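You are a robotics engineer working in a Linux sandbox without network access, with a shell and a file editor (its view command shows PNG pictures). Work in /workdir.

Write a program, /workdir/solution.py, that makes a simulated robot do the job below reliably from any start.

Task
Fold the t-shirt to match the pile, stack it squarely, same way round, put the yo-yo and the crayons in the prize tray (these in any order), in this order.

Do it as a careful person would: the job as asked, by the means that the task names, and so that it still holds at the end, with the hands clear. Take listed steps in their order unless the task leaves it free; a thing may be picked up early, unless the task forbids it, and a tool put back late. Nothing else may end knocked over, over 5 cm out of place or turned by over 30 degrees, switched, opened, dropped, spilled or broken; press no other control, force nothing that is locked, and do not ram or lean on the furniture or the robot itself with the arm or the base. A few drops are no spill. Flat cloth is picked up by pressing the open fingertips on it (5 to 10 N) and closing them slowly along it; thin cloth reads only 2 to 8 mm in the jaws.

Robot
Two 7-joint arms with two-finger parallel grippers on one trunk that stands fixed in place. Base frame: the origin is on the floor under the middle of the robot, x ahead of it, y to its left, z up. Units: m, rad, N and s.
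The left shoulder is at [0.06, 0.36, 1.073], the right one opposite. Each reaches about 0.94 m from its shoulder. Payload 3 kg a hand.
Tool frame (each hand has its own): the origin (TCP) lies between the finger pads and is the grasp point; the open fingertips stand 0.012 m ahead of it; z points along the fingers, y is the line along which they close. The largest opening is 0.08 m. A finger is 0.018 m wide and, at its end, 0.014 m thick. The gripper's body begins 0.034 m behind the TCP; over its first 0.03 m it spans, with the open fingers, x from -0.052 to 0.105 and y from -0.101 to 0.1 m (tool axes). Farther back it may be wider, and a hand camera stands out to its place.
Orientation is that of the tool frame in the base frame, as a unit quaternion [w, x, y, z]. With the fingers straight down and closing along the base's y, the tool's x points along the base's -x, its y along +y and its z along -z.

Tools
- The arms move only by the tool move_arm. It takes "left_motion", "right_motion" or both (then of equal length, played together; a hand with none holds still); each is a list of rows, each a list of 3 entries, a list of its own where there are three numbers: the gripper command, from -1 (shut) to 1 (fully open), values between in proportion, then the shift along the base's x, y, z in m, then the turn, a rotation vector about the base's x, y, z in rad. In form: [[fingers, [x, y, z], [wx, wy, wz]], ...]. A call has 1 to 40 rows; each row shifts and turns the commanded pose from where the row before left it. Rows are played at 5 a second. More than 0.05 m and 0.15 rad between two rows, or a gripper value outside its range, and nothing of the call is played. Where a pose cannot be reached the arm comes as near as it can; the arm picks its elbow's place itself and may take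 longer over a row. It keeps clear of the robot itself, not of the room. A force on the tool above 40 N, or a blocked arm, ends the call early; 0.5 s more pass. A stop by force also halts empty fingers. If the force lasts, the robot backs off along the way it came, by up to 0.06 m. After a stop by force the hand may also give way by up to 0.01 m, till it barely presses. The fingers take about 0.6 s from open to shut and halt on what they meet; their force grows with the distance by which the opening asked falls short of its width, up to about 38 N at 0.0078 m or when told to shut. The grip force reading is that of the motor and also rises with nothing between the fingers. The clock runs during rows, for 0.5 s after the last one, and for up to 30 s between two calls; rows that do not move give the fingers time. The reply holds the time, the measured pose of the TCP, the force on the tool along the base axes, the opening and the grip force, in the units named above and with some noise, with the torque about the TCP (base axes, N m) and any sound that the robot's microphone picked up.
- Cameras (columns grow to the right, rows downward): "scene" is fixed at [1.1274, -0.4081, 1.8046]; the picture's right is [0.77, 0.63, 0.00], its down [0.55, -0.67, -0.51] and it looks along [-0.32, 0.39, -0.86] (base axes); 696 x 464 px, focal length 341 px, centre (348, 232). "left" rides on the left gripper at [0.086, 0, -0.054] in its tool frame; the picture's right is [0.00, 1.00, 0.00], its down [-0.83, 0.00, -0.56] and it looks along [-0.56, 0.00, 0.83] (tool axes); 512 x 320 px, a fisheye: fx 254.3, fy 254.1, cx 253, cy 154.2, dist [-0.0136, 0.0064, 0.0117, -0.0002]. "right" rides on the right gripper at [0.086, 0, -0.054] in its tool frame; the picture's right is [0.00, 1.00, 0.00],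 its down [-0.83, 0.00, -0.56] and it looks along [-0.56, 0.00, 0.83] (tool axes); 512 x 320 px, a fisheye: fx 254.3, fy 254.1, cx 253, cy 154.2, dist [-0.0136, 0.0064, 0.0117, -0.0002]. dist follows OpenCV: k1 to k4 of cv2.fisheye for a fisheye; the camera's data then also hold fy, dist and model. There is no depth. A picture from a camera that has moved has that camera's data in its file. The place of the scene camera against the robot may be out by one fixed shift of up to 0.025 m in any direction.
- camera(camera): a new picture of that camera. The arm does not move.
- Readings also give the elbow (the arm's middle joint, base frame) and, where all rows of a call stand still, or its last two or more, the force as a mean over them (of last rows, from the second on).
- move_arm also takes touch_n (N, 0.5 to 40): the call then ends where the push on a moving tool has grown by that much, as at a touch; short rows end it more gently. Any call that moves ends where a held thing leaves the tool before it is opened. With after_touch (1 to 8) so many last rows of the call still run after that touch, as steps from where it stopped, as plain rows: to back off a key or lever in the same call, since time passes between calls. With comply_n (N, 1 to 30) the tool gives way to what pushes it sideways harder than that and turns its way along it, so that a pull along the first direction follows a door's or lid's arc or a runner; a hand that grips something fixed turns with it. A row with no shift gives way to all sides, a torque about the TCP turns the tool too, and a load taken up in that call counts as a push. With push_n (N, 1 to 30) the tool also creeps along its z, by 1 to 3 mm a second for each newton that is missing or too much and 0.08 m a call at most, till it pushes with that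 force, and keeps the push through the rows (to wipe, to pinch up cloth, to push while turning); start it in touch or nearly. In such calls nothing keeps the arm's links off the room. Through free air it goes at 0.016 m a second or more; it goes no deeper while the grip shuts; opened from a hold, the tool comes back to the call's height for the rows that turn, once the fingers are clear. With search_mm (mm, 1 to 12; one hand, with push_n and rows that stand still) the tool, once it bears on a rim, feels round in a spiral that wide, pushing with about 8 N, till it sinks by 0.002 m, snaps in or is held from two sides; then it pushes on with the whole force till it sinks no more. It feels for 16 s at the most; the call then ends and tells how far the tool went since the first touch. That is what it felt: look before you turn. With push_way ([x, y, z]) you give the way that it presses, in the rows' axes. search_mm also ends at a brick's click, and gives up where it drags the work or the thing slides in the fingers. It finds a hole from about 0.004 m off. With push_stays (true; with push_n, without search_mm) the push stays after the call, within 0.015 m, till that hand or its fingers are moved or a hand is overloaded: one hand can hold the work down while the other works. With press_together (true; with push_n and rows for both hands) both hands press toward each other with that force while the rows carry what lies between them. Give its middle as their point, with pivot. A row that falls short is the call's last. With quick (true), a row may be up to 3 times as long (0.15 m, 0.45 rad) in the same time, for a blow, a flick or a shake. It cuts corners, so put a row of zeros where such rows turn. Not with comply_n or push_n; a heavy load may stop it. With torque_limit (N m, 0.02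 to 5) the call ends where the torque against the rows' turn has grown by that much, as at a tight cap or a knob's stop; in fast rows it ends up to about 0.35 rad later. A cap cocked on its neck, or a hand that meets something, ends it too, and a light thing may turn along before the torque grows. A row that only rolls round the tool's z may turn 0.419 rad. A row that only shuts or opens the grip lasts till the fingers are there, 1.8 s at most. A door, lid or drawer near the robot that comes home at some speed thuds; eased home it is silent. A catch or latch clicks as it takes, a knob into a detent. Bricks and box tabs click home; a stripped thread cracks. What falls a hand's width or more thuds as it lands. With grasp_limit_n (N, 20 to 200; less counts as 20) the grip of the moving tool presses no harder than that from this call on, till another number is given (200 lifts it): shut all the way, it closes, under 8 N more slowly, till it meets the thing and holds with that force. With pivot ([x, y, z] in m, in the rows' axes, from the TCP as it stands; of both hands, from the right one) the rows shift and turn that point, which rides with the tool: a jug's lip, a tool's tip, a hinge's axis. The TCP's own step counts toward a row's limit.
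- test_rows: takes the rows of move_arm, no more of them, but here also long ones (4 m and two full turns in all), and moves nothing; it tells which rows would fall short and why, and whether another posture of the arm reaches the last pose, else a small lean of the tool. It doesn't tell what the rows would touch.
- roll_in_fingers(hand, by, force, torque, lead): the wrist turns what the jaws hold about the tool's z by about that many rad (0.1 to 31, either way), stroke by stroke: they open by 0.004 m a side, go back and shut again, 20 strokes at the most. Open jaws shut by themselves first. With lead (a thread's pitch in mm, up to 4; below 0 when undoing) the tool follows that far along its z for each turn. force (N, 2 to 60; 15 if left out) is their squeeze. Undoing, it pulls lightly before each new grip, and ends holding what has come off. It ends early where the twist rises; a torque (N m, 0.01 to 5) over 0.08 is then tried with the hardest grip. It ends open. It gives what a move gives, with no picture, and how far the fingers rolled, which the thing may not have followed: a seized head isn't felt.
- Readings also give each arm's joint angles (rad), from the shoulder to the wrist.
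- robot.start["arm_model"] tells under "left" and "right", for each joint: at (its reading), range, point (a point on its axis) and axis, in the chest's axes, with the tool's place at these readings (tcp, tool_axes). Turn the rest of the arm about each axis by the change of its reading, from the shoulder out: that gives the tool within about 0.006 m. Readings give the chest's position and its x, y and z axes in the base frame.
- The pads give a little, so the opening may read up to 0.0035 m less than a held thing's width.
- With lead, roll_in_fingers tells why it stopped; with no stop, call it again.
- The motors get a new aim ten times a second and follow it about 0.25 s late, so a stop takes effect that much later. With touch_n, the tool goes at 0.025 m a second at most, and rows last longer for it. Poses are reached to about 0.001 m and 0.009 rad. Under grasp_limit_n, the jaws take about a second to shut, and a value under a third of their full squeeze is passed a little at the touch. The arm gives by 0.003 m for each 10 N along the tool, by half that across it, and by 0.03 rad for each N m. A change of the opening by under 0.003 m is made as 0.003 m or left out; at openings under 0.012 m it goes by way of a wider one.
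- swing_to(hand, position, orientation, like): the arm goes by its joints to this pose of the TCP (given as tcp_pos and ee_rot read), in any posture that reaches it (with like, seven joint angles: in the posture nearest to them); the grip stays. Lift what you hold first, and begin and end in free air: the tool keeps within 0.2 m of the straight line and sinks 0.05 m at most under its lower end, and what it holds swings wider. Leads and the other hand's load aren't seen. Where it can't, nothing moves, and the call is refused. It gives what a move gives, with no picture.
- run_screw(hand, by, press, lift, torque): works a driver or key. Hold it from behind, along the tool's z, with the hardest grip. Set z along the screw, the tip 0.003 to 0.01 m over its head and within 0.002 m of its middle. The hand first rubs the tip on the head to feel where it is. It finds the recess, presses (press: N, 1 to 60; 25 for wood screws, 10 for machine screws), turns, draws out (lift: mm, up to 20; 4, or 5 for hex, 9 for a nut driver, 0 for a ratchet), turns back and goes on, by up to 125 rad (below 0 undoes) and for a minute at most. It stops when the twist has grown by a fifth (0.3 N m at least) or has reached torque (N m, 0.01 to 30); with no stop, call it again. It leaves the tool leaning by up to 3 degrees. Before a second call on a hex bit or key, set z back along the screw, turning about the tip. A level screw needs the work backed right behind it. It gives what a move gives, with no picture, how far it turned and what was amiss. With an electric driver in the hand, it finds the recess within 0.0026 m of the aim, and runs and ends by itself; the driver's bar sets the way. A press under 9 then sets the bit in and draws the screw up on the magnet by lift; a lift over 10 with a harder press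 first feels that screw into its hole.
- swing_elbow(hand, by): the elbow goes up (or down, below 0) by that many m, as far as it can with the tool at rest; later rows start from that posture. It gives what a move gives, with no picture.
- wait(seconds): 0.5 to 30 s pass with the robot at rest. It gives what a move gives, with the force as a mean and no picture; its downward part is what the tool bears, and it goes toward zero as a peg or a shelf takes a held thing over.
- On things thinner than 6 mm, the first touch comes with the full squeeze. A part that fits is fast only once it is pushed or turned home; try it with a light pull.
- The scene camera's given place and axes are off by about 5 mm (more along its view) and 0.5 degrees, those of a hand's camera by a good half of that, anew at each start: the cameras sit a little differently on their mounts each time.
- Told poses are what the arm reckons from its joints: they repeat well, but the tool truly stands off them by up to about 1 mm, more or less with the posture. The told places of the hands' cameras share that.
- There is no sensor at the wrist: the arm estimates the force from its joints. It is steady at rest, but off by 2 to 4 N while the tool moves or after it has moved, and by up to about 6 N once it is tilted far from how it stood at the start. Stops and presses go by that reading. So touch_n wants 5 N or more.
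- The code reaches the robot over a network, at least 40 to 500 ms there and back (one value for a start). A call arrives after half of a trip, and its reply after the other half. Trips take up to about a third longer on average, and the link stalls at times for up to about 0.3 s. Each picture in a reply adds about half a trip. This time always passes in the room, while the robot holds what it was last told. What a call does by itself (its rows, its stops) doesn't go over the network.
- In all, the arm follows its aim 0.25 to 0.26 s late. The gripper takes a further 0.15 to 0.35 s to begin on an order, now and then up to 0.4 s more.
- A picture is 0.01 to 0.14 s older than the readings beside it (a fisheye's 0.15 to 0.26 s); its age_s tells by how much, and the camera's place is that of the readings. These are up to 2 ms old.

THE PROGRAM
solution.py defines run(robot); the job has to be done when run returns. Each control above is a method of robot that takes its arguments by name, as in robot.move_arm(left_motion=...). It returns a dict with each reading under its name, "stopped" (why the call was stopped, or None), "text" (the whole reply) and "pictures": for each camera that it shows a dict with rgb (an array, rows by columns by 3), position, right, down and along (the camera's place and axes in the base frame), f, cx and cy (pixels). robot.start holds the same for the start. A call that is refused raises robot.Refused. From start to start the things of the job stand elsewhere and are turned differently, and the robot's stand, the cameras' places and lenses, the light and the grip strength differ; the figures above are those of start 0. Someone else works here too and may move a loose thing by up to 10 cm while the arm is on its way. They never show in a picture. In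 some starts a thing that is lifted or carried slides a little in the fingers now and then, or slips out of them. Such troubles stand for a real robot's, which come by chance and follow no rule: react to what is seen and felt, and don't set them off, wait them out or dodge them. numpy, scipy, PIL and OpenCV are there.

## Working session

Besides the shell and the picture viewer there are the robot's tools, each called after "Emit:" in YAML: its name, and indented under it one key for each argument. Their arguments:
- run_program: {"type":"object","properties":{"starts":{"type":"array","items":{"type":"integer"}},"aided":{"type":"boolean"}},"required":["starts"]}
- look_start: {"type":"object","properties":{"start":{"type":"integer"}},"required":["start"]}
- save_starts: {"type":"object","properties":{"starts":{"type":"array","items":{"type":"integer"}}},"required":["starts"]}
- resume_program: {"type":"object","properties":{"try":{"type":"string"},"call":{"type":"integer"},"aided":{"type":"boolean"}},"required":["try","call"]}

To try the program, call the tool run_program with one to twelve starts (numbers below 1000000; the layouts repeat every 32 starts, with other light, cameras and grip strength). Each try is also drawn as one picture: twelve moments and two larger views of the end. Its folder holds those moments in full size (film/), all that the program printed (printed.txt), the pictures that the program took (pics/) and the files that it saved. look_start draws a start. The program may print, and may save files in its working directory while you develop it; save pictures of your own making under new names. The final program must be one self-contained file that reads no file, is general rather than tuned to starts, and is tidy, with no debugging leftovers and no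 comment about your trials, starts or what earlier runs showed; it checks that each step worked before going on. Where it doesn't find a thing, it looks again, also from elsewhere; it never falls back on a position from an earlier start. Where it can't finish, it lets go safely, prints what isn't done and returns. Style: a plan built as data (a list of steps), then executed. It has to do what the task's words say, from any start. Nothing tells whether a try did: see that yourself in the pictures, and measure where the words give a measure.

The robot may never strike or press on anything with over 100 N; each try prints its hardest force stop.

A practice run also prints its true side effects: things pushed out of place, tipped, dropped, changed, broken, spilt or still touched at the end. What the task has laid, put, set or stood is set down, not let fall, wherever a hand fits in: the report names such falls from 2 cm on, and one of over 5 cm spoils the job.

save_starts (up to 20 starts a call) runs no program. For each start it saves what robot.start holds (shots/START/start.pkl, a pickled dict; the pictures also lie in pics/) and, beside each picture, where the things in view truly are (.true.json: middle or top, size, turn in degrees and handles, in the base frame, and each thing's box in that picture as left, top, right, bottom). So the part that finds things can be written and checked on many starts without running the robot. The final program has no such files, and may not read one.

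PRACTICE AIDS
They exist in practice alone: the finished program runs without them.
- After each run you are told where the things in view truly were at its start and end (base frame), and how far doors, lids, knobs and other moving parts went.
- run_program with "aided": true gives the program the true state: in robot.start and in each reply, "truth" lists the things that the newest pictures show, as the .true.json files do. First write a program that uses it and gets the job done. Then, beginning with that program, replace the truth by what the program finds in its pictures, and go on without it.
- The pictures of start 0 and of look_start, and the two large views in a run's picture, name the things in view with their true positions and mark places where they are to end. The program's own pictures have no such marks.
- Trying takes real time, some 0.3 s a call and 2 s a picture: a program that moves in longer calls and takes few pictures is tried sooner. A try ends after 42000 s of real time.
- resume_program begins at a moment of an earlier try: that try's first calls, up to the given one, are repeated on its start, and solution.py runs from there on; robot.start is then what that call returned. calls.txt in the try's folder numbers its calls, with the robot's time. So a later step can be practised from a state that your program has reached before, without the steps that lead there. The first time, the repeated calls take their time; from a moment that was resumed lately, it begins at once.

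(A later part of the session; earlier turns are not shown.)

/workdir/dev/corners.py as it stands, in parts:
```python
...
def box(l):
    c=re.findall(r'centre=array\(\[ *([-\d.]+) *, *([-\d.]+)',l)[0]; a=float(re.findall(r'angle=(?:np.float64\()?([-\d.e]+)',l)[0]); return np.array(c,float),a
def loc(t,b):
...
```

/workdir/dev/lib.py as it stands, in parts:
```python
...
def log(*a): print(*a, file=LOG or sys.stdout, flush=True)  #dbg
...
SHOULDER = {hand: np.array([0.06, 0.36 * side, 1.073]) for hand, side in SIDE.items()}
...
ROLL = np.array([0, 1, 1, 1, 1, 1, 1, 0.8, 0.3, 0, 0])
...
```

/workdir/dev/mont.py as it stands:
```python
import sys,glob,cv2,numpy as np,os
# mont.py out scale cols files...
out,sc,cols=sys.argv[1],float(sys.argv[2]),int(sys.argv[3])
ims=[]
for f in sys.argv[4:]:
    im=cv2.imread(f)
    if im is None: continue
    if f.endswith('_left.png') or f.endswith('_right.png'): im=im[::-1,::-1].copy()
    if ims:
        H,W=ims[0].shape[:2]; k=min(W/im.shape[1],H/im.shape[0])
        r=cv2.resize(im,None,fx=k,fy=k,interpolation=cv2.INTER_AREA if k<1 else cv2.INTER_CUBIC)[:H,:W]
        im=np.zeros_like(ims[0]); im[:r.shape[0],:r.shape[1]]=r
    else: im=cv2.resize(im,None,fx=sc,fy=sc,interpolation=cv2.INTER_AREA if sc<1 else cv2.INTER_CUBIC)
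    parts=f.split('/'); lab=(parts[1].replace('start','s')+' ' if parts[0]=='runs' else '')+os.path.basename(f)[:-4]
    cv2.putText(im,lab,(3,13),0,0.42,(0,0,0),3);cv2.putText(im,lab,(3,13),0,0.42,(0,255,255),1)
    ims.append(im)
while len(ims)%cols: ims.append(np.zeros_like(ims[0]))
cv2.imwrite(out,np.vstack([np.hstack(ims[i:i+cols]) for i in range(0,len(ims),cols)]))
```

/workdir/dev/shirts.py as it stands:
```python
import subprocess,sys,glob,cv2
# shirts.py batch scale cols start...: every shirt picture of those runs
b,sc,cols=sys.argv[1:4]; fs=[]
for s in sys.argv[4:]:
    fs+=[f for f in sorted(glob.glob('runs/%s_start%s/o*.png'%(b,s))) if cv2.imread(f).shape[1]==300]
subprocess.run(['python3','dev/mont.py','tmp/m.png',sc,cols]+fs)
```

View /workdir/tmp/m.png

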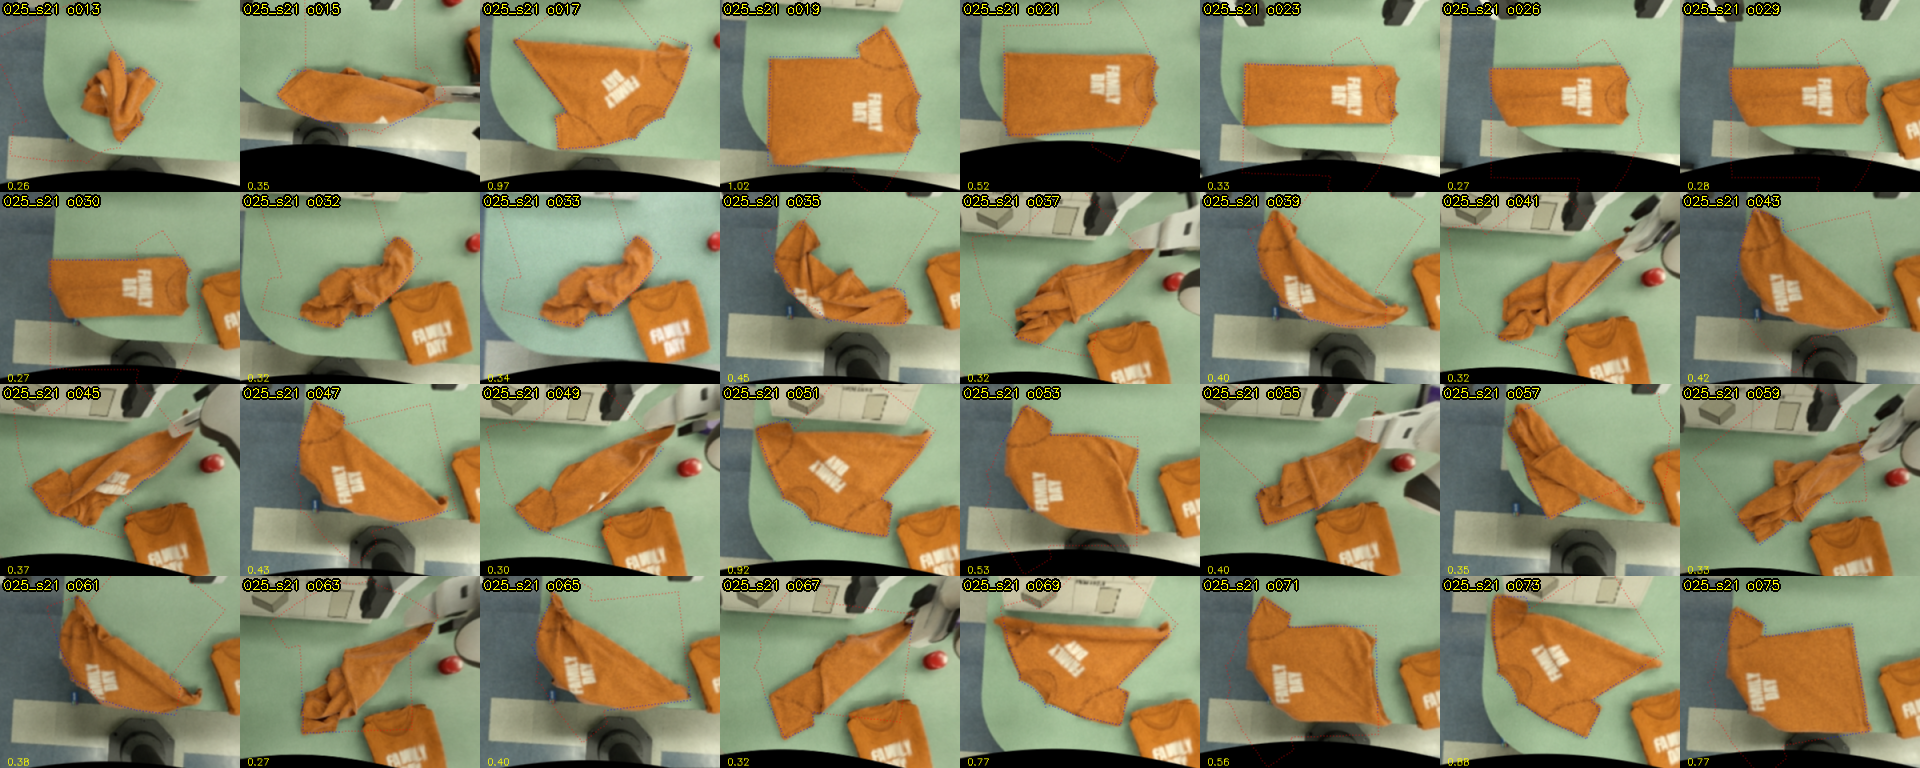

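```bash
cd /workdir && sed -n '145,148p;159,172p' runs/025_start21/log.txt | cut -c1-250; echo; for d in runs/024_* runs/025_*; do echo $d $(sed -n '/STEP fold the shirt in half/,/let_go/p' $d/log.txt | grep -c " test ") $(sed -n '/STEP fold the shirt in half/,/let_go/p' $d/log.txt | grep "path cost" | head -1 | sed 's/np.float64//'); sed -n '/STEP fold the shirt in half/,/let_go/p' $d/log.txt | grep "pinch\|lift_and" | sed -n '1p' | sed 's/F\[[^]]*\]//g' | cut -c30-; sed -n '/STEP fold the shirt in half/,/let_go/p' $d/log.txt | grep "lift_and" | head -2| tail -1 | sed 's/F\[[^]]*\]//g' | cut -c30-; done
```

```text
   path cost [(np.float64(2.26), 0.18, 0.39)]
106 test [array([-3.149, -0.   ,  0.   ]), array([-0.007,  0.4  , -0.003])] left hand would fall short: row 14, 15, 16, 17 (row 14: the arm would meet the other arm; short by 0.025 m and 0.052 rad; another posture of the arm reaches the last pose
107 test [array([-3.889, -0.293,  0.272]), array([-0.007,  0.4  , -0.003])] every row is in reach
berth Box(centre=array([ 0.502, -0.356]), size=array([0.232, 0.209]), angle=np.float64(0.20542414575050927)) [0. 0.] [np.float64(0.27), np.float64(0.34), np.float64(0.41), np.float64(0.37), np.float64(0.4), np.float64(0.42), np.float64(0.41), np.floa
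   path cost [(np.float64(2.26), 0.18, 0.39)]
116 test [array([-3.149, -0.   ,  0.   ]), array([-0.007,  0.4  , -0.003])] left hand would fall short: row 6, 7, 11, 12, 13, 14, 15, 16, 17 (row 6: the arm would meet the other arm; short by 0.006 m and 0.035 rad; another posture of the arm reac
117 test [array([-3.149, -0.   ,  0.   ]), array([0.363, 0.374, 0.142])] left hand would fall short: row 11, 12, 13, 14, 15, 16, 17 (row 11: joint 1 at its end (1 is at the shoulder); short by 0.102 m and 0.646 rad; another posture of the arm 
118 test [array([-2.779, -0.   , -0.   ]), array([-0.007,  0.4  , -0.003])] left hand would fall short: row 6, 7, 11, 12, 13, 14, 15, 16, 17 (row 6: the arm would meet the other arm; short by 0.007 m and 0.035 rad; another posture of the arm reac
119 test [array([-3.149, -0.   ,  0.   ]), array([-0.377,  0.372, -0.147])] left hand would fall short: row 6, 11, 12, 13, 14, 15, 16, 17 (row 6: the arm would meet the other arm; short by 0.047 m and 0.227 rad; another posture of the arm reaches
120 test [array([-3.519, -0.   ,  0.   ]), array([-0.007,  0.4  , -0.003])] left hand would fall short: row 6, 7, 11, 12, 13, 14, 15, 16, 17 (row 6: the arm would meet the other arm; short by 0.006 m and 0.035 rad; another posture of the arm reac
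121 test [array([-2.779, -0.   , -0.   ]), array([0.363, 0.374, 0.142])] left hand would fall short: row 11, 12, 13, 14, 15, 16, 17 (row 11: joint 1 at its end (1 is at the shoulder); short by 0.102 m and 0.646 rad; another posture of the arm 
122 test [array([-2.779, -0.   , -0.   ]), array([-0.377,  0.372, -0.147])] left hand would fall short: row 6, 11, 12, 13, 14, 15, 16, 17 (row 6: the arm would meet the other arm; short by 0.047 m and 0.192 rad; another posture of the arm reaches
123 test [array([-2.409, -0.   , -0.   ]), array([-0.007,  0.4  , -0.003])] left hand would fall short: row 6, 7, 11, 12, 13, 14, 15, 16, 17 (row 6: the arm would meet the other arm; short by 0.007 m and 0.017 rad; another posture of the arm reac
124 test [array([-3.149, -0.   ,  0.   ]), array([-0.007,  0.   , -0.   ])] left hand would fall short: row 11, 12, 13, 14, 15, 16, 17 (row 11: joint 1 at its end (1 is at the shoulder); short by 0.102 m and 0.646 rad; another posture of the arm 
125 test [array([-3.149, -0.   ,  0.   ]), array([0.733, 0.297, 0.268])] left hand would fall short: row 11, 12, 13, 14, 15, 16, 17 (row 11: joint 1 at its end (1 is at the shoulder); short by 0.102 m and 0.646 rad; another posture of the arm 
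126 test [array([-3.149, -0.   ,  0.   ]), array([-0.747,  0.293, -0.272])] left hand would fall short: row 6, 11, 12, 13, 14, 15, 16, 17 (row 6: the arm would meet the other arm; short by 0.075 m and 0.349 rad; another posture of the arm reaches
127 test [array([-3.519, -0.   ,  0.   ]), array([0.363, 0.374, 0.142])] left hand would fall short: row 11, 12, 13, 14, 15, 16, 17 (row 11: joint 1 at its end (1 is at the shoulder); short by 0.103 m and 0.646 rad; another posture of the arm 
128 test [array([-3.519, -0.   ,  0.   ]), array([-0.377,  0.372, -0.147])] left hand would fall short: row 6, 11, 12, 13, 14, 15, 16, 17 (row 6: the arm would meet the other arm; short by 0.045 m and 0.227 rad; another posture of the arm reaches

runs/024_start17 1 path cost [((1.37), 0.42, 0.42)]
 l [ 0.622 -0.012  0.751 -3.125 -0.392 -0.005]  w55.3 q[ 0.4  1.1  0.2  1.2  0.   1.2 -2.6] r [ 0.521 -0.014  0.75   0.01   0.405  0.006]  w54.9 q[ 1.   0.7 -0.4  2.2 -0.9  0.   1.6]  
 l [ 0.339 -0.332  0.802 -1.514  0.018 -0.403]  w6.6 q[ 1.2  0.9  0.1  1.6  0.3  0.3 -0.6] r [ 0.345 -0.441  0.802  1.627 -0.059  0.413]  w5.6 q[ 0.8  0.2 -1.1  2.8  1.   0.7 -2.8]  
runs/024_start19 1 path cost [((1.03), 0.43, 0.41)]
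 l [ 0.609 -0.03   0.761 -3.313 -0.394  0.066]  w65.5 q[ 0.3  1.1  0.4  1.2 -0.2  1.3 -2.6] r [ 0.481 -0.008  0.761 -0.17   0.397 -0.066]  w64.7 q[ 0.8  0.6 -0.1  2.2 -1.2  0.2  2. ]  
 l [ 0.313 -0.397  0.813 -1.189  0.151 -0.37 ]  w5.5 q[ 1.2  1.   0.   1.4 -0.1  0.4  0.1] r [ 0.363 -0.525  0.812  1.95  -0.147  0.372]  w5.8 q[ 1.4 -0.4 -2.1  2.7 -0.2  0.7 -2.4]  
runs/024_start20 1 path cost [((1.48), 0.43, 0.41)]
 l [ 0.54  -0.025  0.768 -3.362 -0.394  0.086]  w59.8 q[-0.   1.1  0.9  1.5 -0.6  1.2 -2.4] r [ 0.449 -0.004  0.768 -0.219  0.387 -0.089]  w60.2 q[ 1.1  0.6 -0.4  2.3 -0.9  0.2  1.9]  
 l [ 0.296 -0.408  0.821 -1.341  0.095 -0.399]  w6.6 q[ 1.   1.   0.4  1.3 -0.6  0.5  0.2] r [ 0.319 -0.505  0.819  1.808 -0.092  0.388]  w6.0 q[ 0.8 -1.1 -1.8  2.8 -1.1  1.  -1.7]  
runs/024_start22 1 path cost [((1.1), 0.41, 0.39)]
 l [ 0.597  0.003  0.769 -3.107 -0.395 -0.015]  w64.7 q[ 0.2  1.   0.4  1.5 -0.1  1.1 -2.5] r [ 0.476 -0.001  0.768  0.031  0.407  0.012]  w65.0 q[ 1.   0.6 -0.3  2.2 -1.1  0.1  1.8]  
 l [ 0.337 -0.327  0.821 -1.402  0.072 -0.393]  w5.7 q[ 1.   0.8  0.2  1.7 -0.1  0.3 -0.2] r [ 0.357 -0.454  0.82   1.735 -0.065  0.393]  w6.1 q[ 1.2 -0.3 -1.7  2.8  0.   0.5 -2.3]  
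runs/024_start24 1 path cost [((1.23), 0.39, 0.58)]
 l [0.487 0.033 0.754 0.074 0.404 0.029]  w55.0 q[ 1.1  0.6 -0.5  2.3 -1.   0.   1.8] r [ 0.588  0.041  0.757  0.073 -0.6   -0.05 ]  w55.0 q[ 0.4  1.2  0.4  1.  -0.1  1.5  0.6]  
 l [ 0.348 -0.338  0.805 -1.432  0.052 -0.398]  w4.0 q[ 1.1  0.9  0.1  1.6  0.1  0.3 -0.4] r [ 0.365 -0.451  0.807 -1.431 -0.098  0.694]  w7.0 q[-0.5  0.2  0.   2.7  0.7  0.9  0.3]  
runs/024_start25 1 path cost [((1.12), 0.46, 0.44)]
 l [ 0.56   0.005  0.767 -3.563 -0.357  0.159]  w54.7 q[ 0.   1.   0.7  1.5 -0.6  1.2 -2.6] r [ 0.442  0.058  0.766 -0.42   0.367 -0.163]  w54.7 q[ 1.   0.6 -0.1  2.1 -0.8  0.4  2.1]  
 l [ 0.39  -0.307  0.818 -1.408  0.068 -0.399]  w5.8 q[ 0.8  0.8  0.3  1.7 -0.3  0.3 -0.2] r [ 0.412 -0.443  0.817  1.735 -0.064  0.392]  w6.1 q[ 1.3 -0.7 -1.9  2.7 -0.6  0.6 -1.7]  
runs/024_start30 1 path cost [((1.33), 0.43, 0.5)]
 l [ 0.561  0.013  0.751 -3.325 -0.39   0.074]  w55.0 q[-0.1  1.1  0.8  1.6 -0.6  1.2 -2.4] r [ 0.449  0.034  0.752 -0.178  0.4   -0.068]  w55.0 q[ 0.8  0.6 -0.   2.2 -1.2  0.3  2.1]  
 l [ 0.306 -0.324  0.803 -1.426  0.056 -0.394]  w6.0 q[ 0.9  0.8  0.3  1.7 -0.4  0.2  0.1] r [ 0.324 -0.442  0.805  1.722 -0.154  0.428]  w5.8 q[ 1.2 -0.4 -1.8  2.9 -0.1  0.5 -2.2]  
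runs/024_start32 1 path cost [((1.93), 0.46, 0.73)]
 l [ 0.481  0.119  0.756 -3.532 -0.366  0.152]  w55.1 q[-0.2  0.7  0.6  2.1 -0.5  0.9 -2.7] r [ 0.404  0.153  0.757 -0.39   0.372 -0.154]  w54.8 q[-1.3 -1.   2.4  1.9  0.5  0.5  1.3]  
 l [ 0.316 -0.25   0.807 -1.464  0.042 -0.393]  w5.6 q[ 0.8  0.7  0.3  2.  -0.2  0.1 -0.2] r [ 0.327 -0.347  0.814  1.674 -0.324  0.377]  w5.3 q[ 0.   0.  -0.1  2.9  0.6  0.7 -2.3]  
runs/024_start49 3 path cost [((1.35), 0.45, 0.43)]
 l [ 0.59  -0.035  0.756 -3.534 -0.371  0.148]  w60.5 q[ 0.   1.3  1.   1.2 -0.8  1.4 -2.6] r [ 0.487  0.009  0.756 -0.029  0.402 -0.01 ]  w60.3 q[ 1.1  0.7 -0.5  2.2 -0.7  0.   1.5]  
 l [ 0.351 -0.384  0.807 -1.323  0.103 -0.392]  w5.4 q[ 0.8  1.1  0.6  1.3 -0.8  0.5  0.3] r [ 0.379 -0.499  0.806  2.188 -0.229  0.324]  w5.6 q[ 1.3 -0.6 -2.   2.6 -0.6  0.8 -2.3]  
runs/024_start50 1 path cost [((1.19), 0.42, 0.4)]
 l [ 0.588 -0.013  0.764 -3.227 -0.398  0.031]  w55.0 q[ 0.4  0.9  0.2  1.4  0.   1.1 -2.7] r [ 0.473 -0.002  0.763 -0.09   0.404 -0.032]  w55.5 q[ 1.2  0.6 -0.5  2.3 -0.6  0.   1.5]  
 l [ 0.348 -0.384  0.814 -1.277  0.121 -0.381]  w5.5 q[ 1.3  1.  -0.1  1.4  0.2  0.4 -0.2] r [ 0.384 -0.501  0.814  1.872 -0.12   0.384]  w5.5 q[ 1.1 -1.  -1.8  2.6 -1.   1.  -1.8]  
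runs/024_start56 1 path cost [((1.2), 0.43, 0.41)]
 l [ 0.566  0.004  0.763 -3.248 -0.389  0.043]  w54.7 q[ 0.2  0.9  0.4  1.6 -0.2  1.1 -2.6] r [ 0.451  0.018  0.763 -0.102  0.401 -0.041]  w55.1 q[-1.6 -0.7  2.5  2.3  0.2  0.   1. ]  
 l [ 0.348 -0.336  0.814 -1.438  0.055 -0.402]  w5.7 q[ 1.   0.8  0.2  1.6  0.   0.3 -0.4] r [ 0.365 -0.461  0.813  1.71  -0.049  0.398]  w5.7 q[-0.1  0.1 -0.3  2.8  0.7  0.6 -2.7]  
runs/024_start9 1 path cost [((1.07), 0.37, 0.55)]
 l [ 0.475  0.095  0.765 -0.088  0.401 -0.036]  w64.9 q[ 0.   0.6  0.4  2.3 -1.8  0.3  2.1] r [ 0.59   0.086  0.765 -0.085 -0.519  0.04 ]  w64.5 q[0.5 1.2 0.2 1.  0.1 1.4 0.7]  
 l [ 0.313 -0.295  0.817 -1.41   0.063 -0.395]  w7.0 q[ 0.8  0.8  0.4  1.8 -0.6  0.2  0.1] r [ 0.333 -0.417  0.816 -1.411 -0.112  0.691]  w4.8 q[-0.3  0.1 -0.2  2.8  0.8  0.9  0.3]  
runs/025_start0 0
runs/025_start107 1 path cost [((1.33), 0.46, 0.45)]
 l [ 0.548 -0.028  0.749 -3.655 -0.345  0.19 ]  w59.4 q[ 0.1  1.1  0.7  1.5 -0.6  1.2 -2.7] r [ 0.451  0.028  0.749 -0.518  0.352 -0.195]  w59.2 q[ 1.1  0.6 -0.2  2.2 -0.7  0.4  2.1]  
 l [ 0.372 -0.35   0.801 -1.286  0.114 -0.382]  w6.2 q[ 1.   0.9  0.2  1.5 -0.3  0.3  0. ] r [ 0.405 -0.464  0.8    1.85  -0.107  0.38 ]  w6.0 q[ 1.3 -0.9 -1.9  2.6 -0.9  0.8 -1.7]  
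runs/025_start16 1 path cost [((1.34), 0.42, 0.41)]
 l [ 0.534 -0.061  0.761 -3.352 -0.38   0.081]  w59.7 q[ 0.2  1.1  0.7  1.5 -0.5  1.2 -2.4] r [ 0.432 -0.038  0.761 -0.213  0.392 -0.08 ]  w60.1 q[ 1.2  0.5 -0.5  2.4 -1.1  0.1  2.1]  
 l [ 0.285 -0.395  0.812 -1.332  0.096 -0.393]  w6.9 q[ 1.1  1.   0.2  1.4 -0.3  0.4  0.1] r [ 0.311 -0.503  0.811  1.811 -0.097  0.388]  w5.6 q[ 0.7 -1.2 -1.8  2.8 -1.2  1.1 -1.7]  
runs/025_start2 2 path cost [((1.43), 0.43, 0.44)]
 l [ 0.573 -0.066  0.75  -2.995 -0.393 -0.057]  w59.8 q[ 0.2  1.1  0.5  1.4 -0.2  1.1 -2.3] r [ 0.477 -0.043  0.753 -0.227  0.394 -0.083]  w59.8 q[ 0.9  0.6 -0.3  2.3 -1.2  0.2  2.1]  
 l [ 0.244 -0.401  0.802 -0.959  0.232 -0.334]  w3.8 q[ 1.4  1.  -0.1  1.4 -0.2  0.4  0.6] r [ 0.271 -0.512  0.804  1.808 -0.14   0.426]  w7.7 q[ 0.6 -1.3 -1.8  2.8 -1.2  1.3 -1.7]  
runs/025_start21 32 path cost [((2.96), 0.84, 0.4)]
 l [ 0.624  0.357  0.762 -2.309  0.471  0.519]  w45.1 q[-0.1  0.6  0.2  2.1 -1.8  0.6 -0.7]  
 l [ 0.712 -0.13   0.791 -2.587  0.635  0.338]  w4.2 q[ 0.5  1.3  0.5  0.9 -1.4  1.1 -1.2]  
runs/025_start31 1 path cost [((1.26), 0.45, 0.42)]
 l [ 0.603 -0.004  0.753 -3.451 -0.376  0.122]  w58.8 q[ 0.3  1.1  0.4  1.3 -0.3  1.2 -2.7] r [ 0.494  0.032  0.753 -0.312  0.381 -0.121]  w58.8 q[ 0.6  0.7  0.2  2.  -1.2  0.5  2.1]  
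 l [ 0.411 -0.381  0.803 -1.052  0.205 -0.349]  w5.8 q[ 1.2  1.1 -0.1  1.2  0.1  0.4  0. ] r [ 0.472 -0.485  0.802  2.092 -0.196  0.349]  w5.8 q[ 1.6 -0.8 -2.   2.4 -0.7  0.9 -2. ]  
runs/025_start33 1 path cost [((1.53), 0.48, 0.56)]
 l [ 0.568  0.263  0.766 -3.395 -0.381  0.097]  w60.0 q[ 0.1  0.6  0.1  2.  -0.1  0.9 -3.1] r [ 0.461  0.291  0.767 -0.246  0.394 -0.097]  w60.0 q[ 0.8  1.1  0.4  1.2 -1.   1.   1.8]  
 l [ 0.35  -0.073  0.817 -1.507  0.024 -0.407]  w5.9 q[ 0.6  0.4  0.5  2.4  1.1  0.  -1.6] r [ 0.358 -0.188  0.819  1.628 -0.146  0.332]  w5.8 q[-0.6  0.1  1.1  2.8  0.8  0.4 -2. ]  
runs/025_start4 37 path cost [((1.33), 0.42, 0.45)]
 l [ 0.583  0.046  0.759 -3.099 -0.398 -0.017]  w60.1 q[ 0.2  0.9  0.3  1.6 -0.   1.  -2.6] r [0.476 0.042 0.759 0.043 0.402 0.017]  w60.1 q[ 0.4  0.7  0.4  2.1 -1.5  0.5  1.9]  
 l [ 0.306 -0.348  0.809 -1.448  0.05  -0.399]  w6.9 q[ 1.3  0.8 -0.1  1.6  0.5  0.3 -0.6] r [ 0.321 -0.461  0.812  1.696 -0.117  0.431]  w5.5 q[-2.3  1.3  1.3  2.8 -1.2  1.2 -1.5]  
runs/025_start40 0
runs/025_start46 1 path cost [((1.54), 0.49, 0.82)]
 l [ 0.527  0.349  0.757 -3.334 -0.389  0.08 ]  w59.9 q[-0.   0.6  0.1  2.2 -0.1  0.8 -3.2] r [0.398 0.375 0.757 0.174 0.402 0.071]  w60.2 q[ 1.1  1.2  0.2  1.  -0.8  0.8  1.4]  
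 l [ 0.295  0.027  0.807 -1.504  0.029 -0.396]  w5.3 q[ 0.6  0.3  0.5  2.6  1.9  0.1 -2.4] r [ 0.304 -0.112  0.808  1.999 -0.201  0.328]  w5.3 q[-0.9  0.7  1.1  2.8 -1.1  0.3 -0.7]  
runs/025_start59 11 path cost [((1.21), 0.42, 0.4)]
 l [ 0.546 -0.058  0.767 -3.26  -0.395  0.038]  w60.5 q[ 0.5  0.9  0.2  1.5  0.1  1.1 -2.6] r [ 0.433 -0.044  0.766 -0.114  0.395 -0.035]  w59.5 q[ 1.2  0.6 -0.6  2.4 -1.2  0.   2.1]  
 l [ 0.333 -0.39   0.818 -1.406  0.07  -0.394]  w5.1 q[ 1.3  1.  -0.1  1.4  0.3  0.4 -0.4] r [ 0.352 -0.51   0.817  1.733 -0.063  0.395]  w6.1 q[ 0.9 -1.1 -1.8  2.7 -1.1  1.  -1.6]  
runs/025_start6 1 path cost [((1.42), 0.46, 0.42)]
 l [ 0.66   0.085  0.764 -3.379 -0.384  0.096]  w59.0 q[-0.   1.2  0.7  1.2 -0.6  1.4 -2.7] r [ 0.554  0.112  0.764 -0.246  0.392 -0.097]  w59.8 q[ 0.6  0.8  0.2  1.7 -0.9  0.6  1.8]  
 l [ 0.438 -0.248  0.815 -1.478  0.045 -0.396]  w5.6 q[ 0.7  0.8  0.3  1.8 -0.1  0.3 -0.5] r [ 0.45  -0.365  0.815  1.665 -0.041  0.394]  w5.8 q[-0.3  0.2  0.2  2.6  0.7  0.5 -2.4]  
```

```bash
cd /workdir
grep -l "held thing left" runs/02[2345]_*/log.txt; for s in 33 40 6; do echo == $s; grep -B3 -A0 "t=.*held thing left" runs/025_start$s/log.txt | sed 's/ q\[[^]]*\]//g' | cut -c1-270; done; echo; for d in runs/02[345]_*; do python3 - $d <<'E'
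import sys,re,numpy as np
t=open(sys.argv[1]+'/log.txt').read()
f=lambda s:np.array(s.split(),float)
piles=[(f(m[0]),float(m[1])) for m in re.findall(r'^pile Box\(centre=array\(\[([^\]]*)\]\).*float64\(([^)]*)\)',t.replace(',',' '),re.M)]
fin=re.findall(r'^final \[([^\]]*)\] (\S+) size',t,re.M)
if len(piles)>1 and fin: print(sys.argv[1][5:], 'home',piles[0][0],round(piles[0][1],2),'shift',(piles[0][0]-piles[-1][0]).round(3),round(piles[0][1]-piles[-1][1],2),'resid',fin[0][0],round(float(fin[0][1]),2))
E
done
```

```text
runs/023_start20/log.txt
runs/023_start49/log.txt
runs/024_start20/log.txt
runs/025_start21/log.txt
runs/025_start33/log.txt
runs/025_start40/log.txt
runs/025_start6/log.txt
== 33
 20 p007_left {'centre': [0.505, 0.53, 0.774], 'top_z': 0.828, 'own_corners': [[0.521, 0.473, 0.753], [0.478, 0.505, 0.749], [0.539, 0.536, 0.749], [0.36, 0.547, 0.755]], 'lies_open': 0.2, 'neck': [0.471, 0.575, 0.749]}
   between 201 18
 21 carry      t=63.1 r=81 l [ 0.717  0.459  0.767 -2.177  0.344  0.494] F[-1.3, -0.3, -0.9] w39.8  
 22 carry      t=65.2 r=84 l [ 0.719  0.502  0.808 -2.184  0.347  0.491] F[-2.2, -2.4, -3.3] w27.8 stopped in row 6 (left hand): the held thing left the tool; the comman 
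--
160 p039_left {'centre': [0.439, -0.126, 0.804], 'top_z': 0.832, 'own_corners': [[0.555, -0.068, 0.804], [0.54, -0.128, 0.807], [0.474, -0.115, 0.803], [0.494, -0.133, 0.822]], 'lies_open': 0.27, 'neck': [0.556, -0.126, 0.806]}
   between 195 0
161 carry      t=453.8 r=3666 l [ 0.621  0.656  0.768 -0.259 -0.004 -0.003] F[-1.7, -0.2, -0.6] w53.0  
162 carry      t=456.7 r=3671 l [ 0.615  0.52   0.809 -0.267  0.003  0.004] F[-1.8, 2.6, -1.5] w35.2 stopped in row 9 (left hand): the held thing left the tool; the comman 
== 40
 30 p009_right {'centre': [0.549, -0.145, 0.764], 'top_z': 0.818, 'own_corners': [[0.584, -0.193, 0.743], [0.532, -0.178, 0.739], [0.579, -0.128, 0.739], [0.407, -0.179, 0.745]], 'lies_open': 0.2, 'neck': [0.502, -0.114, 0.739]}
   between 174 0
 31 carry      t=98.3 r=288 r [ 0.761 -0.209  0.756  0.263  0.001 -0.004] F[0.0, 0.4, 2.6] w53.4  
 32 carry      t=100.9 r=292 r [ 0.75  -0.275  0.798  0.271  0.003  0.006] F[-0.9, 0.8, 0.6] w44.1 stopped in row 7 (right hand): the held thing left the tool; the comma 
== 6
 20 p007_left {'centre': [0.687, 0.275, 0.772], 'top_z': 0.826, 'own_corners': [[0.719, 0.224, 0.751], [0.668, 0.242, 0.747], [0.718, 0.29, 0.747], [0.543, 0.248, 0.753]], 'lies_open': 0.2, 'neck': [0.642, 0.308, 0.747]}
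   between 202 0
 21 carry      t=53.7 r=73 l [ 0.874  0.274  0.764 -1.105  0.178 -0.363] F[1.9, 1.0, -0.5] w39.7  
 22 carry      t=55.5 r=76 l [ 0.872  0.289  0.806 -1.019  0.206 -0.337] F[1.8, 1.5, -0.7] w29.8 stopped in row 6 (left hand): the held thing left the tool; the comman 

024_start17 home [ 0.452 -0.491] -0.11 shift [ 0.013 -0.109] -0.16 resid -0.016  0.008 -0.06
024_start19 home [ 0.481 -0.514] 0.35 shift [ 0.052 -0.09 ] -0.04 resid -0.016 -0.    -0.04
024_start20 home [ 0.423 -0.543] -0.07 shift [ 0.022 -0.108] -0.3 resid -0.014 -0.001 -0.06
024_start22 home [ 0.463 -0.486] 0.0 shift [ 0.02  -0.112] -0.16 resid -0.012  0.028 0.02
024_start24 home [ 0.474 -0.447] -0.0 shift [ 0.021 -0.064] -0.14 resid -0.014  0.006 -0.04
024_start25 home [ 0.517 -0.464] -0.12 shift [ 0.021 -0.106] -0.28 resid -0.016  0.005 -0.04
024_start30 home [ 0.389 -0.466] -0.12 shift [-0.022 -0.098] -0.27 resid  0.017 -0.001 -0.02
024_start32 home [ 0.395 -0.394] -0.14 shift [-0.023 -0.106] -0.25 resid 0.019 0.001 -0.05
024_start49 home [ 0.494 -0.644] -0.1 shift [ 0.035 -0.226] -0.34 resid -0.015  0.007 -0.04
024_start50 home [ 0.517 -0.56 ] -0.0 shift [ 0.059 -0.146] -0.3 resid -0.028  0.005 -0.02
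024_start56 home [ 0.472 -0.449] -0.0 shift [ 0.02  -0.065] -0.14 resid -0.013  0.003 -0.07
025_start107 home [ 0.55  -0.608] -0.03 shift [ 0.068 -0.228] -0.32 resid -0.038  0.005 -0.07
025_start16 home [ 0.456 -0.791] 0.14 shift [ 0.063 -0.364] -0.09 resid -0.062  0.363 0.09
025_start31 home [ 0.594 -0.609] 0.18 shift [ 0.069 -0.224] -0.34 resid 0.001 0.007 -0.04
025_start4 home [ 0.398 -0.333] 0.02 shift [-0.014 -0.064] -0.19 resid 0.02  0.004 -0.05
025_start6 home [ 0.552 -0.465] -0.22 shift [ 0.012 -0.168] -0.32 resid -0.023  0.011 -0.06
```

```bash
cd /workdir && python3 dev/shirts.py 025 0.75 8 33 40 6 0 >/dev/null
```

```text
(no output)
```

View /workdir/tmp/m.png

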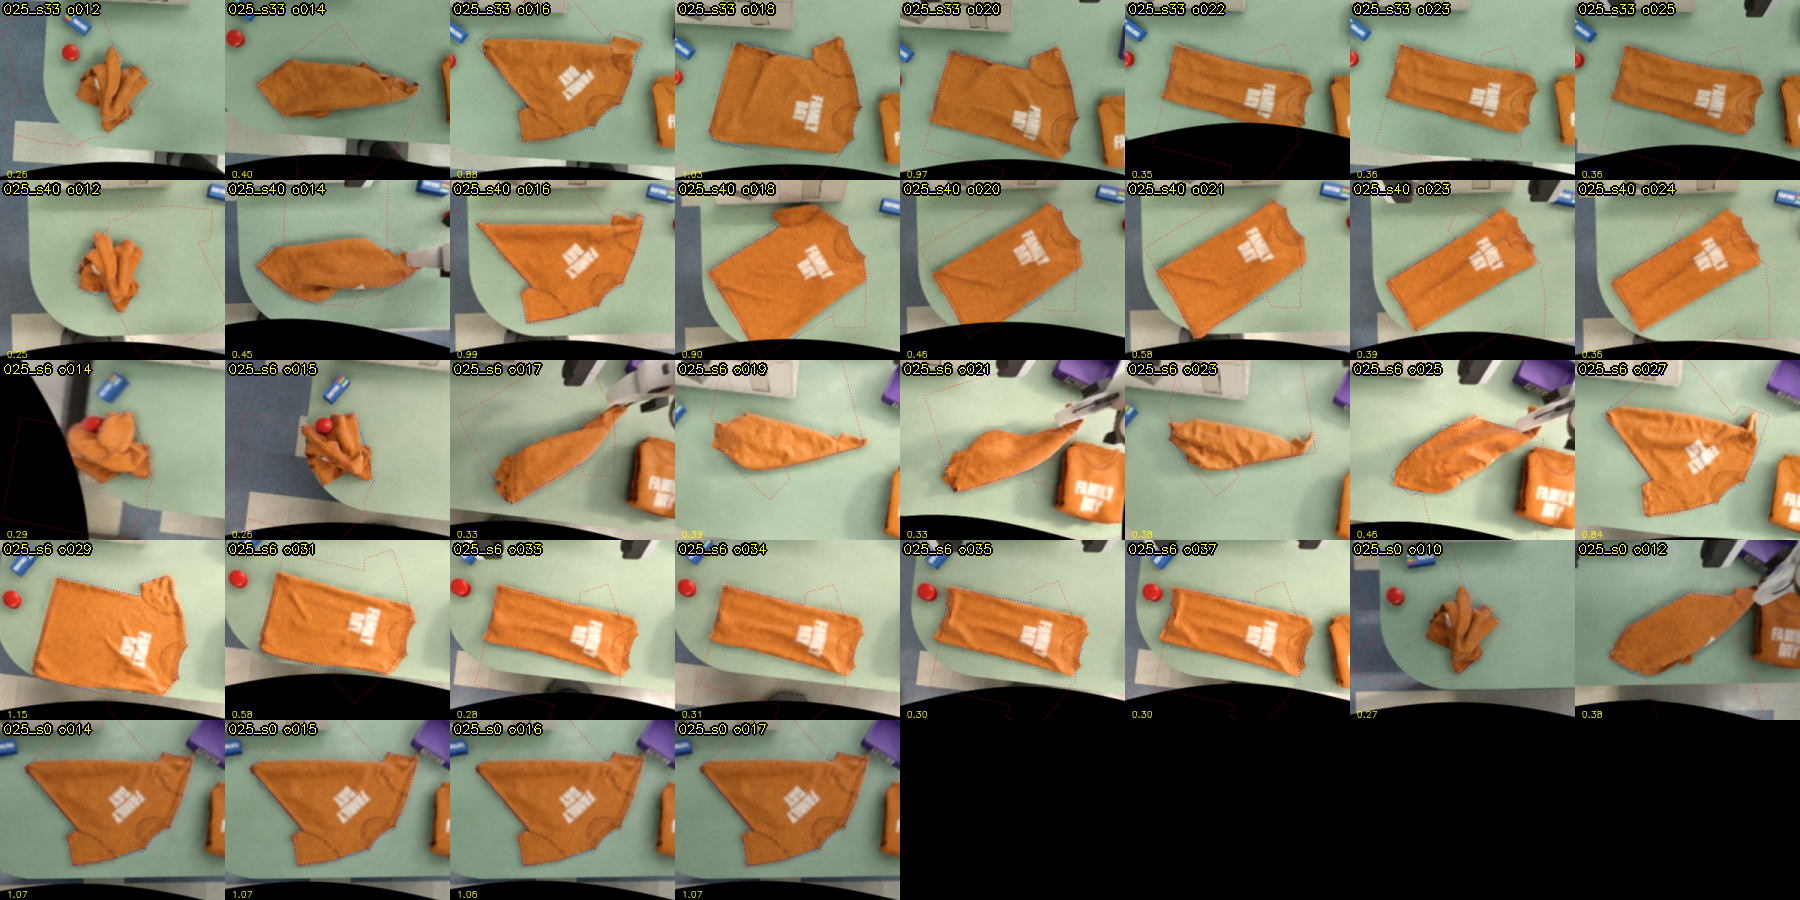

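```bash
cd /workdir
for s in 4 59; do echo == $s; grep -B7 "t=.*passed its limit" runs/025_start$s/log.txt | sed 's/F\[[^]]*\]//g' | cut -c1-250; done; grep "^survey" runs/025_start6/log.txt | sed 's/np.float64//g;s/array//g'; grep -A3 "^carry" runs/025_start59/log.txt | head -14| sed 's/ q\[[^]]*\]//g' | cut -c1-220; python3 dev/mont.py tmp/m.png 0.9 4 runs/025_start6/p00[1-4]*.png runs/025_start59/p00[7-9]*.png runs/025_start2/film/$(ls runs/025_start2/film | tail -1); ls runs/025_start2/film
```

```text
== 4
257 travel     t=777.8 r=7370 r [ 0.42  -0.58   1.25  -0.002 -0.198  0.008]  w79.6 q[-0.7 -0.3  0.1  1.9 -0.1  1.7 -0.5] l [ 0.526  0.024  1.109 -0.002 -0.362 -0.004]  w79.8 q[-0.   0.3  0.7  1.6  0.   1.6  0.6]  
258 untwist left 780.0 [-0.   0.3  0.7  1.6  0.   1.6  0.6] [0.5 0.3 0.  1.6 0.2 1.6 0.5] [-0.     0.    -0.     0.002  0.    -0.   ] None
259 p053_left {'centre': [0.46, 0.045, 0.748], 'top_z': 0.771, 'own_corners': [[0.527, -0.205, 0.741], [0.601, -0.167, 0.741], [0.371, 0.147, 0.752], [0.411, 0.12, 0.74]], 'lies_open': 0.52, 'neck': [0.383, 0.24, 0.741]}
260 travel     t=783.6 r=7375 r [ 0.42  -0.58   1.25  -0.004 -0.198  0.   ]  w79.6 q[-0.7 -0.3  0.1  1.9 -0.1  1.7 -0.5] l [ 0.526  0.025  1.259 -0.004 -0.368  0.001]  w79.8 q[0.5 0.3 0.  1.1 0.2 2.  0.6]  
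261 p054_left {'centre': [0.46, 0.045, 0.748], 'top_z': 0.771, 'own_corners': [[0.527, -0.205, 0.741], [0.601, -0.167, 0.741], [0.371, 0.147, 0.752], [0.411, 0.12, 0.74]], 'lies_open': 0.52, 'neck': [0.383, 0.24, 0.741]}
   path cost [(np.float64(1.07), 0.44, 0.63)]
262 test [array([0.4  , 0.368, 0.156]), array([ 0.4  , -0.645, -0.272])] every row is in reach
263 travel     t=790.2 r=7382 l [0.457 0.027 1.004 0.324 0.098 0.059]  w59.8 q[ 0.6 -0.   0.1  2.3 -0.1  0.8  1.1] r [ 0.487 -0.179  1.003  0.274 -0.495 -0.152]  w59.6 q[-0.4  0.2  0.8  2.  -0.1  1.5  0.2] stopped in row 14 (left hand): the force on 
== 59
305 p064_left {'centre': [0.448, 0.025, 0.756], 'top_z': 0.779, 'own_corners': [[0.513, -0.226, 0.751], [0.598, -0.175, 0.748], [0.384, 0.126, 0.77], [0.348, 0.082, 0.748]], 'lies_open': 0.5, 'neck': [0.365, 0.231, 0.748]}
   path cost [(np.float64(1.21), 0.44, 0.62)]
306 test [array([0.425, 0.364, 0.165]), array([ 0.425, -0.638, -0.289])] left hand would fall short: row 4 (row 4: the arm would meet the other arm; short by 0.013 m and 0.035 rad; another posture of the arm reaches the last pose)
307 test [array([0.425, 0.364, 0.165]), array([ 0.425, -0.364, -0.165])] left hand would fall short: row 4 (row 4: the arm would meet the other arm; short by 0.022 m and 0.052 rad; another posture of the arm reaches the last pose)
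308 test [array([0.425, 0.364, 0.165]), array([ 3.567, -0.364, -0.165])] right hand would fall short: row 9 (row 9: joint 1 at its end (1 is at the shoulder); short by 0.019 m and 0.0 rad; another posture of the arm reaches the last pose)
309 test [array([0.425, 0.364, 0.165]), array([ 0.795, -0.49 , -0.5  ])] right hand would fall short: row 5, 6, 7, 8, 9, 10 (row 5: the arm would meet the other arm; short by 0.079 m and 0.105 rad; another posture of the arm reaches the last p
310 test [array([0.425, 0.364, 0.165]), array([ 0.055, -0.699, -0.039])] every row is in reach
311 travel     t=782.2 r=6817 l [0.444 0.012 1.011 0.342 0.103 0.095]  w59.8 q[ 0.4 -0.   0.4  2.3 -0.2  0.9  1.2] r [ 0.469 -0.188  1.009  0.039 -0.53  -0.019]  w59.5 q[-0.   0.1  0.4  2.1  0.1  1.5  0.3] stopped in row 15 (left hand): the force on 
survey 0.7650000000000002 {'crayons': Box(centre=([0.859, 0.269]), size=([0.089, 0.049]), angle=(2.0344439174356084)), 'tray': Box(centre=([ 0.91 , -0.447]), size=([0.164, 0.123]), angle=(1.1210367550542981)), 'pile': Box(centre=([ 0.547, -0.464]), size=([0.236, 0.206]), angle=(2.926234933618045)), 'shirt': Box(centre=([ 0.597, -0.474]), size=([0.213, 0.152]), angle=(1.5308176183008997)), 'yo-yo': Box(centre=([0.835, 0.09 ]), size=([0.05 , 0.045]), angle=(3.141592653589793))}
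carry crayons right [ 0.662  0.123  0.765  1.816  0.024 -0.097] [ 0.72  -0.5    0.765  1.762  0.019 -0.098]
 18 travel     t=48.5 r=68 l [ 0.421  0.58   1.25  -0.002 -0.2   -0.002] F[0.3, -2.4, -0.1] w80.0 r [ 0.662  0.129  0.824  1.812  0.031 -0.08 ] F[-2.8, 1.5, -1.4] w80.0  
 19 carry      t=51.2 r=71 r [ 0.662  0.126  0.792  1.815  0.037 -0.092] F[-1.4, 0.1, 1.6] w80.0 stopped in row 10 (right hand): the force on the tool changed by as mu 
 20 p007_right {'centre': [0.424, 0.026, 0.773], 'top_z': 0.827, 'own_corners': [[0.457, -0.024, 0.752], [0.406, -0.007, 0.748], [0.455, 0.041, 0.748], [0.281, -0.003, 0.754]], 'lies_open': 0.2, 'neck': [0.379, 0.058, 0.
--
carry crayons right [ 0.661  0.123  0.765  1.816  0.024 -0.097] [ 0.72  -0.5    0.765  1.762  0.019 -0.098]
 23 travel     t=65.4 r=88 l [ 0.421  0.58   1.25  -0.006 -0.204 -0.003] F[-0.9, -2.0, -0.3] w80.0 r [ 0.66   0.13   0.826  1.815  0.033 -0.087] F[-0.4, 1.0, 0.4] w80.0  
 24 carry      t=68.7 r=92 r [ 0.661  0.125  0.783  1.815  0.032 -0.096] F[0.3, 0.5, 2.2] w80.0 stopped in row 13 (right hand): the force on the tool changed by as mu 
 25 p009_right {'centre': [0.424, 0.026, 0.773], 'top_z': 0.827, 'own_corners': [[0.457, -0.024, 0.752], [0.406, -0.007, 0.748], [0.455, 0.041, 0.748], [0.281, -0.003, 0.754]], 'lies_open': 0.2, 'neck': [0.379, 0.058, 0.
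--
carry crayons right [ 0.661  0.123  0.765  1.816  0.024 -0.097] [ 0.72  -0.5    0.765  1.762  0.019 -0.098]
 28 travel     t=82.9 r=114 l [ 0.419  0.58   1.25   0.004 -0.196  0.004] F[0.4, -1.3, 0.4] w80.0 r [ 0.661  0.129  0.826  1.818  0.031 -0.087] F[-2.1, -0.3, 0.1] w80.0  
 29 carry      t=86.7 r=119 r [ 0.661  0.123  0.771  1.818  0.027 -0.095] F[-2.8, 0.4, 0.2] w80.0 stopped in row 16 (right hand): the force on the tool changed by as mu 
 30 p011_right {'centre': [0.424, 0.026, 0.773], 'top_z': 0.827, 'own_corners': [[0.457, -0.024, 0.752], [0.406, -0.007, 0.748], [0.455, 0.041, 0.748], [0.281, -0.003, 0.754]], 'lies_open': 0.2, 'neck': [0.379, 0.058, 0.
00_0s.png
01_26s.png
02_51s.png
03_85s.png
04_116s.png
05_148s.png
06_177s.png
07_214s.png
08_254s.png
09_300s.png
10_378s.png
11_452s.png
```

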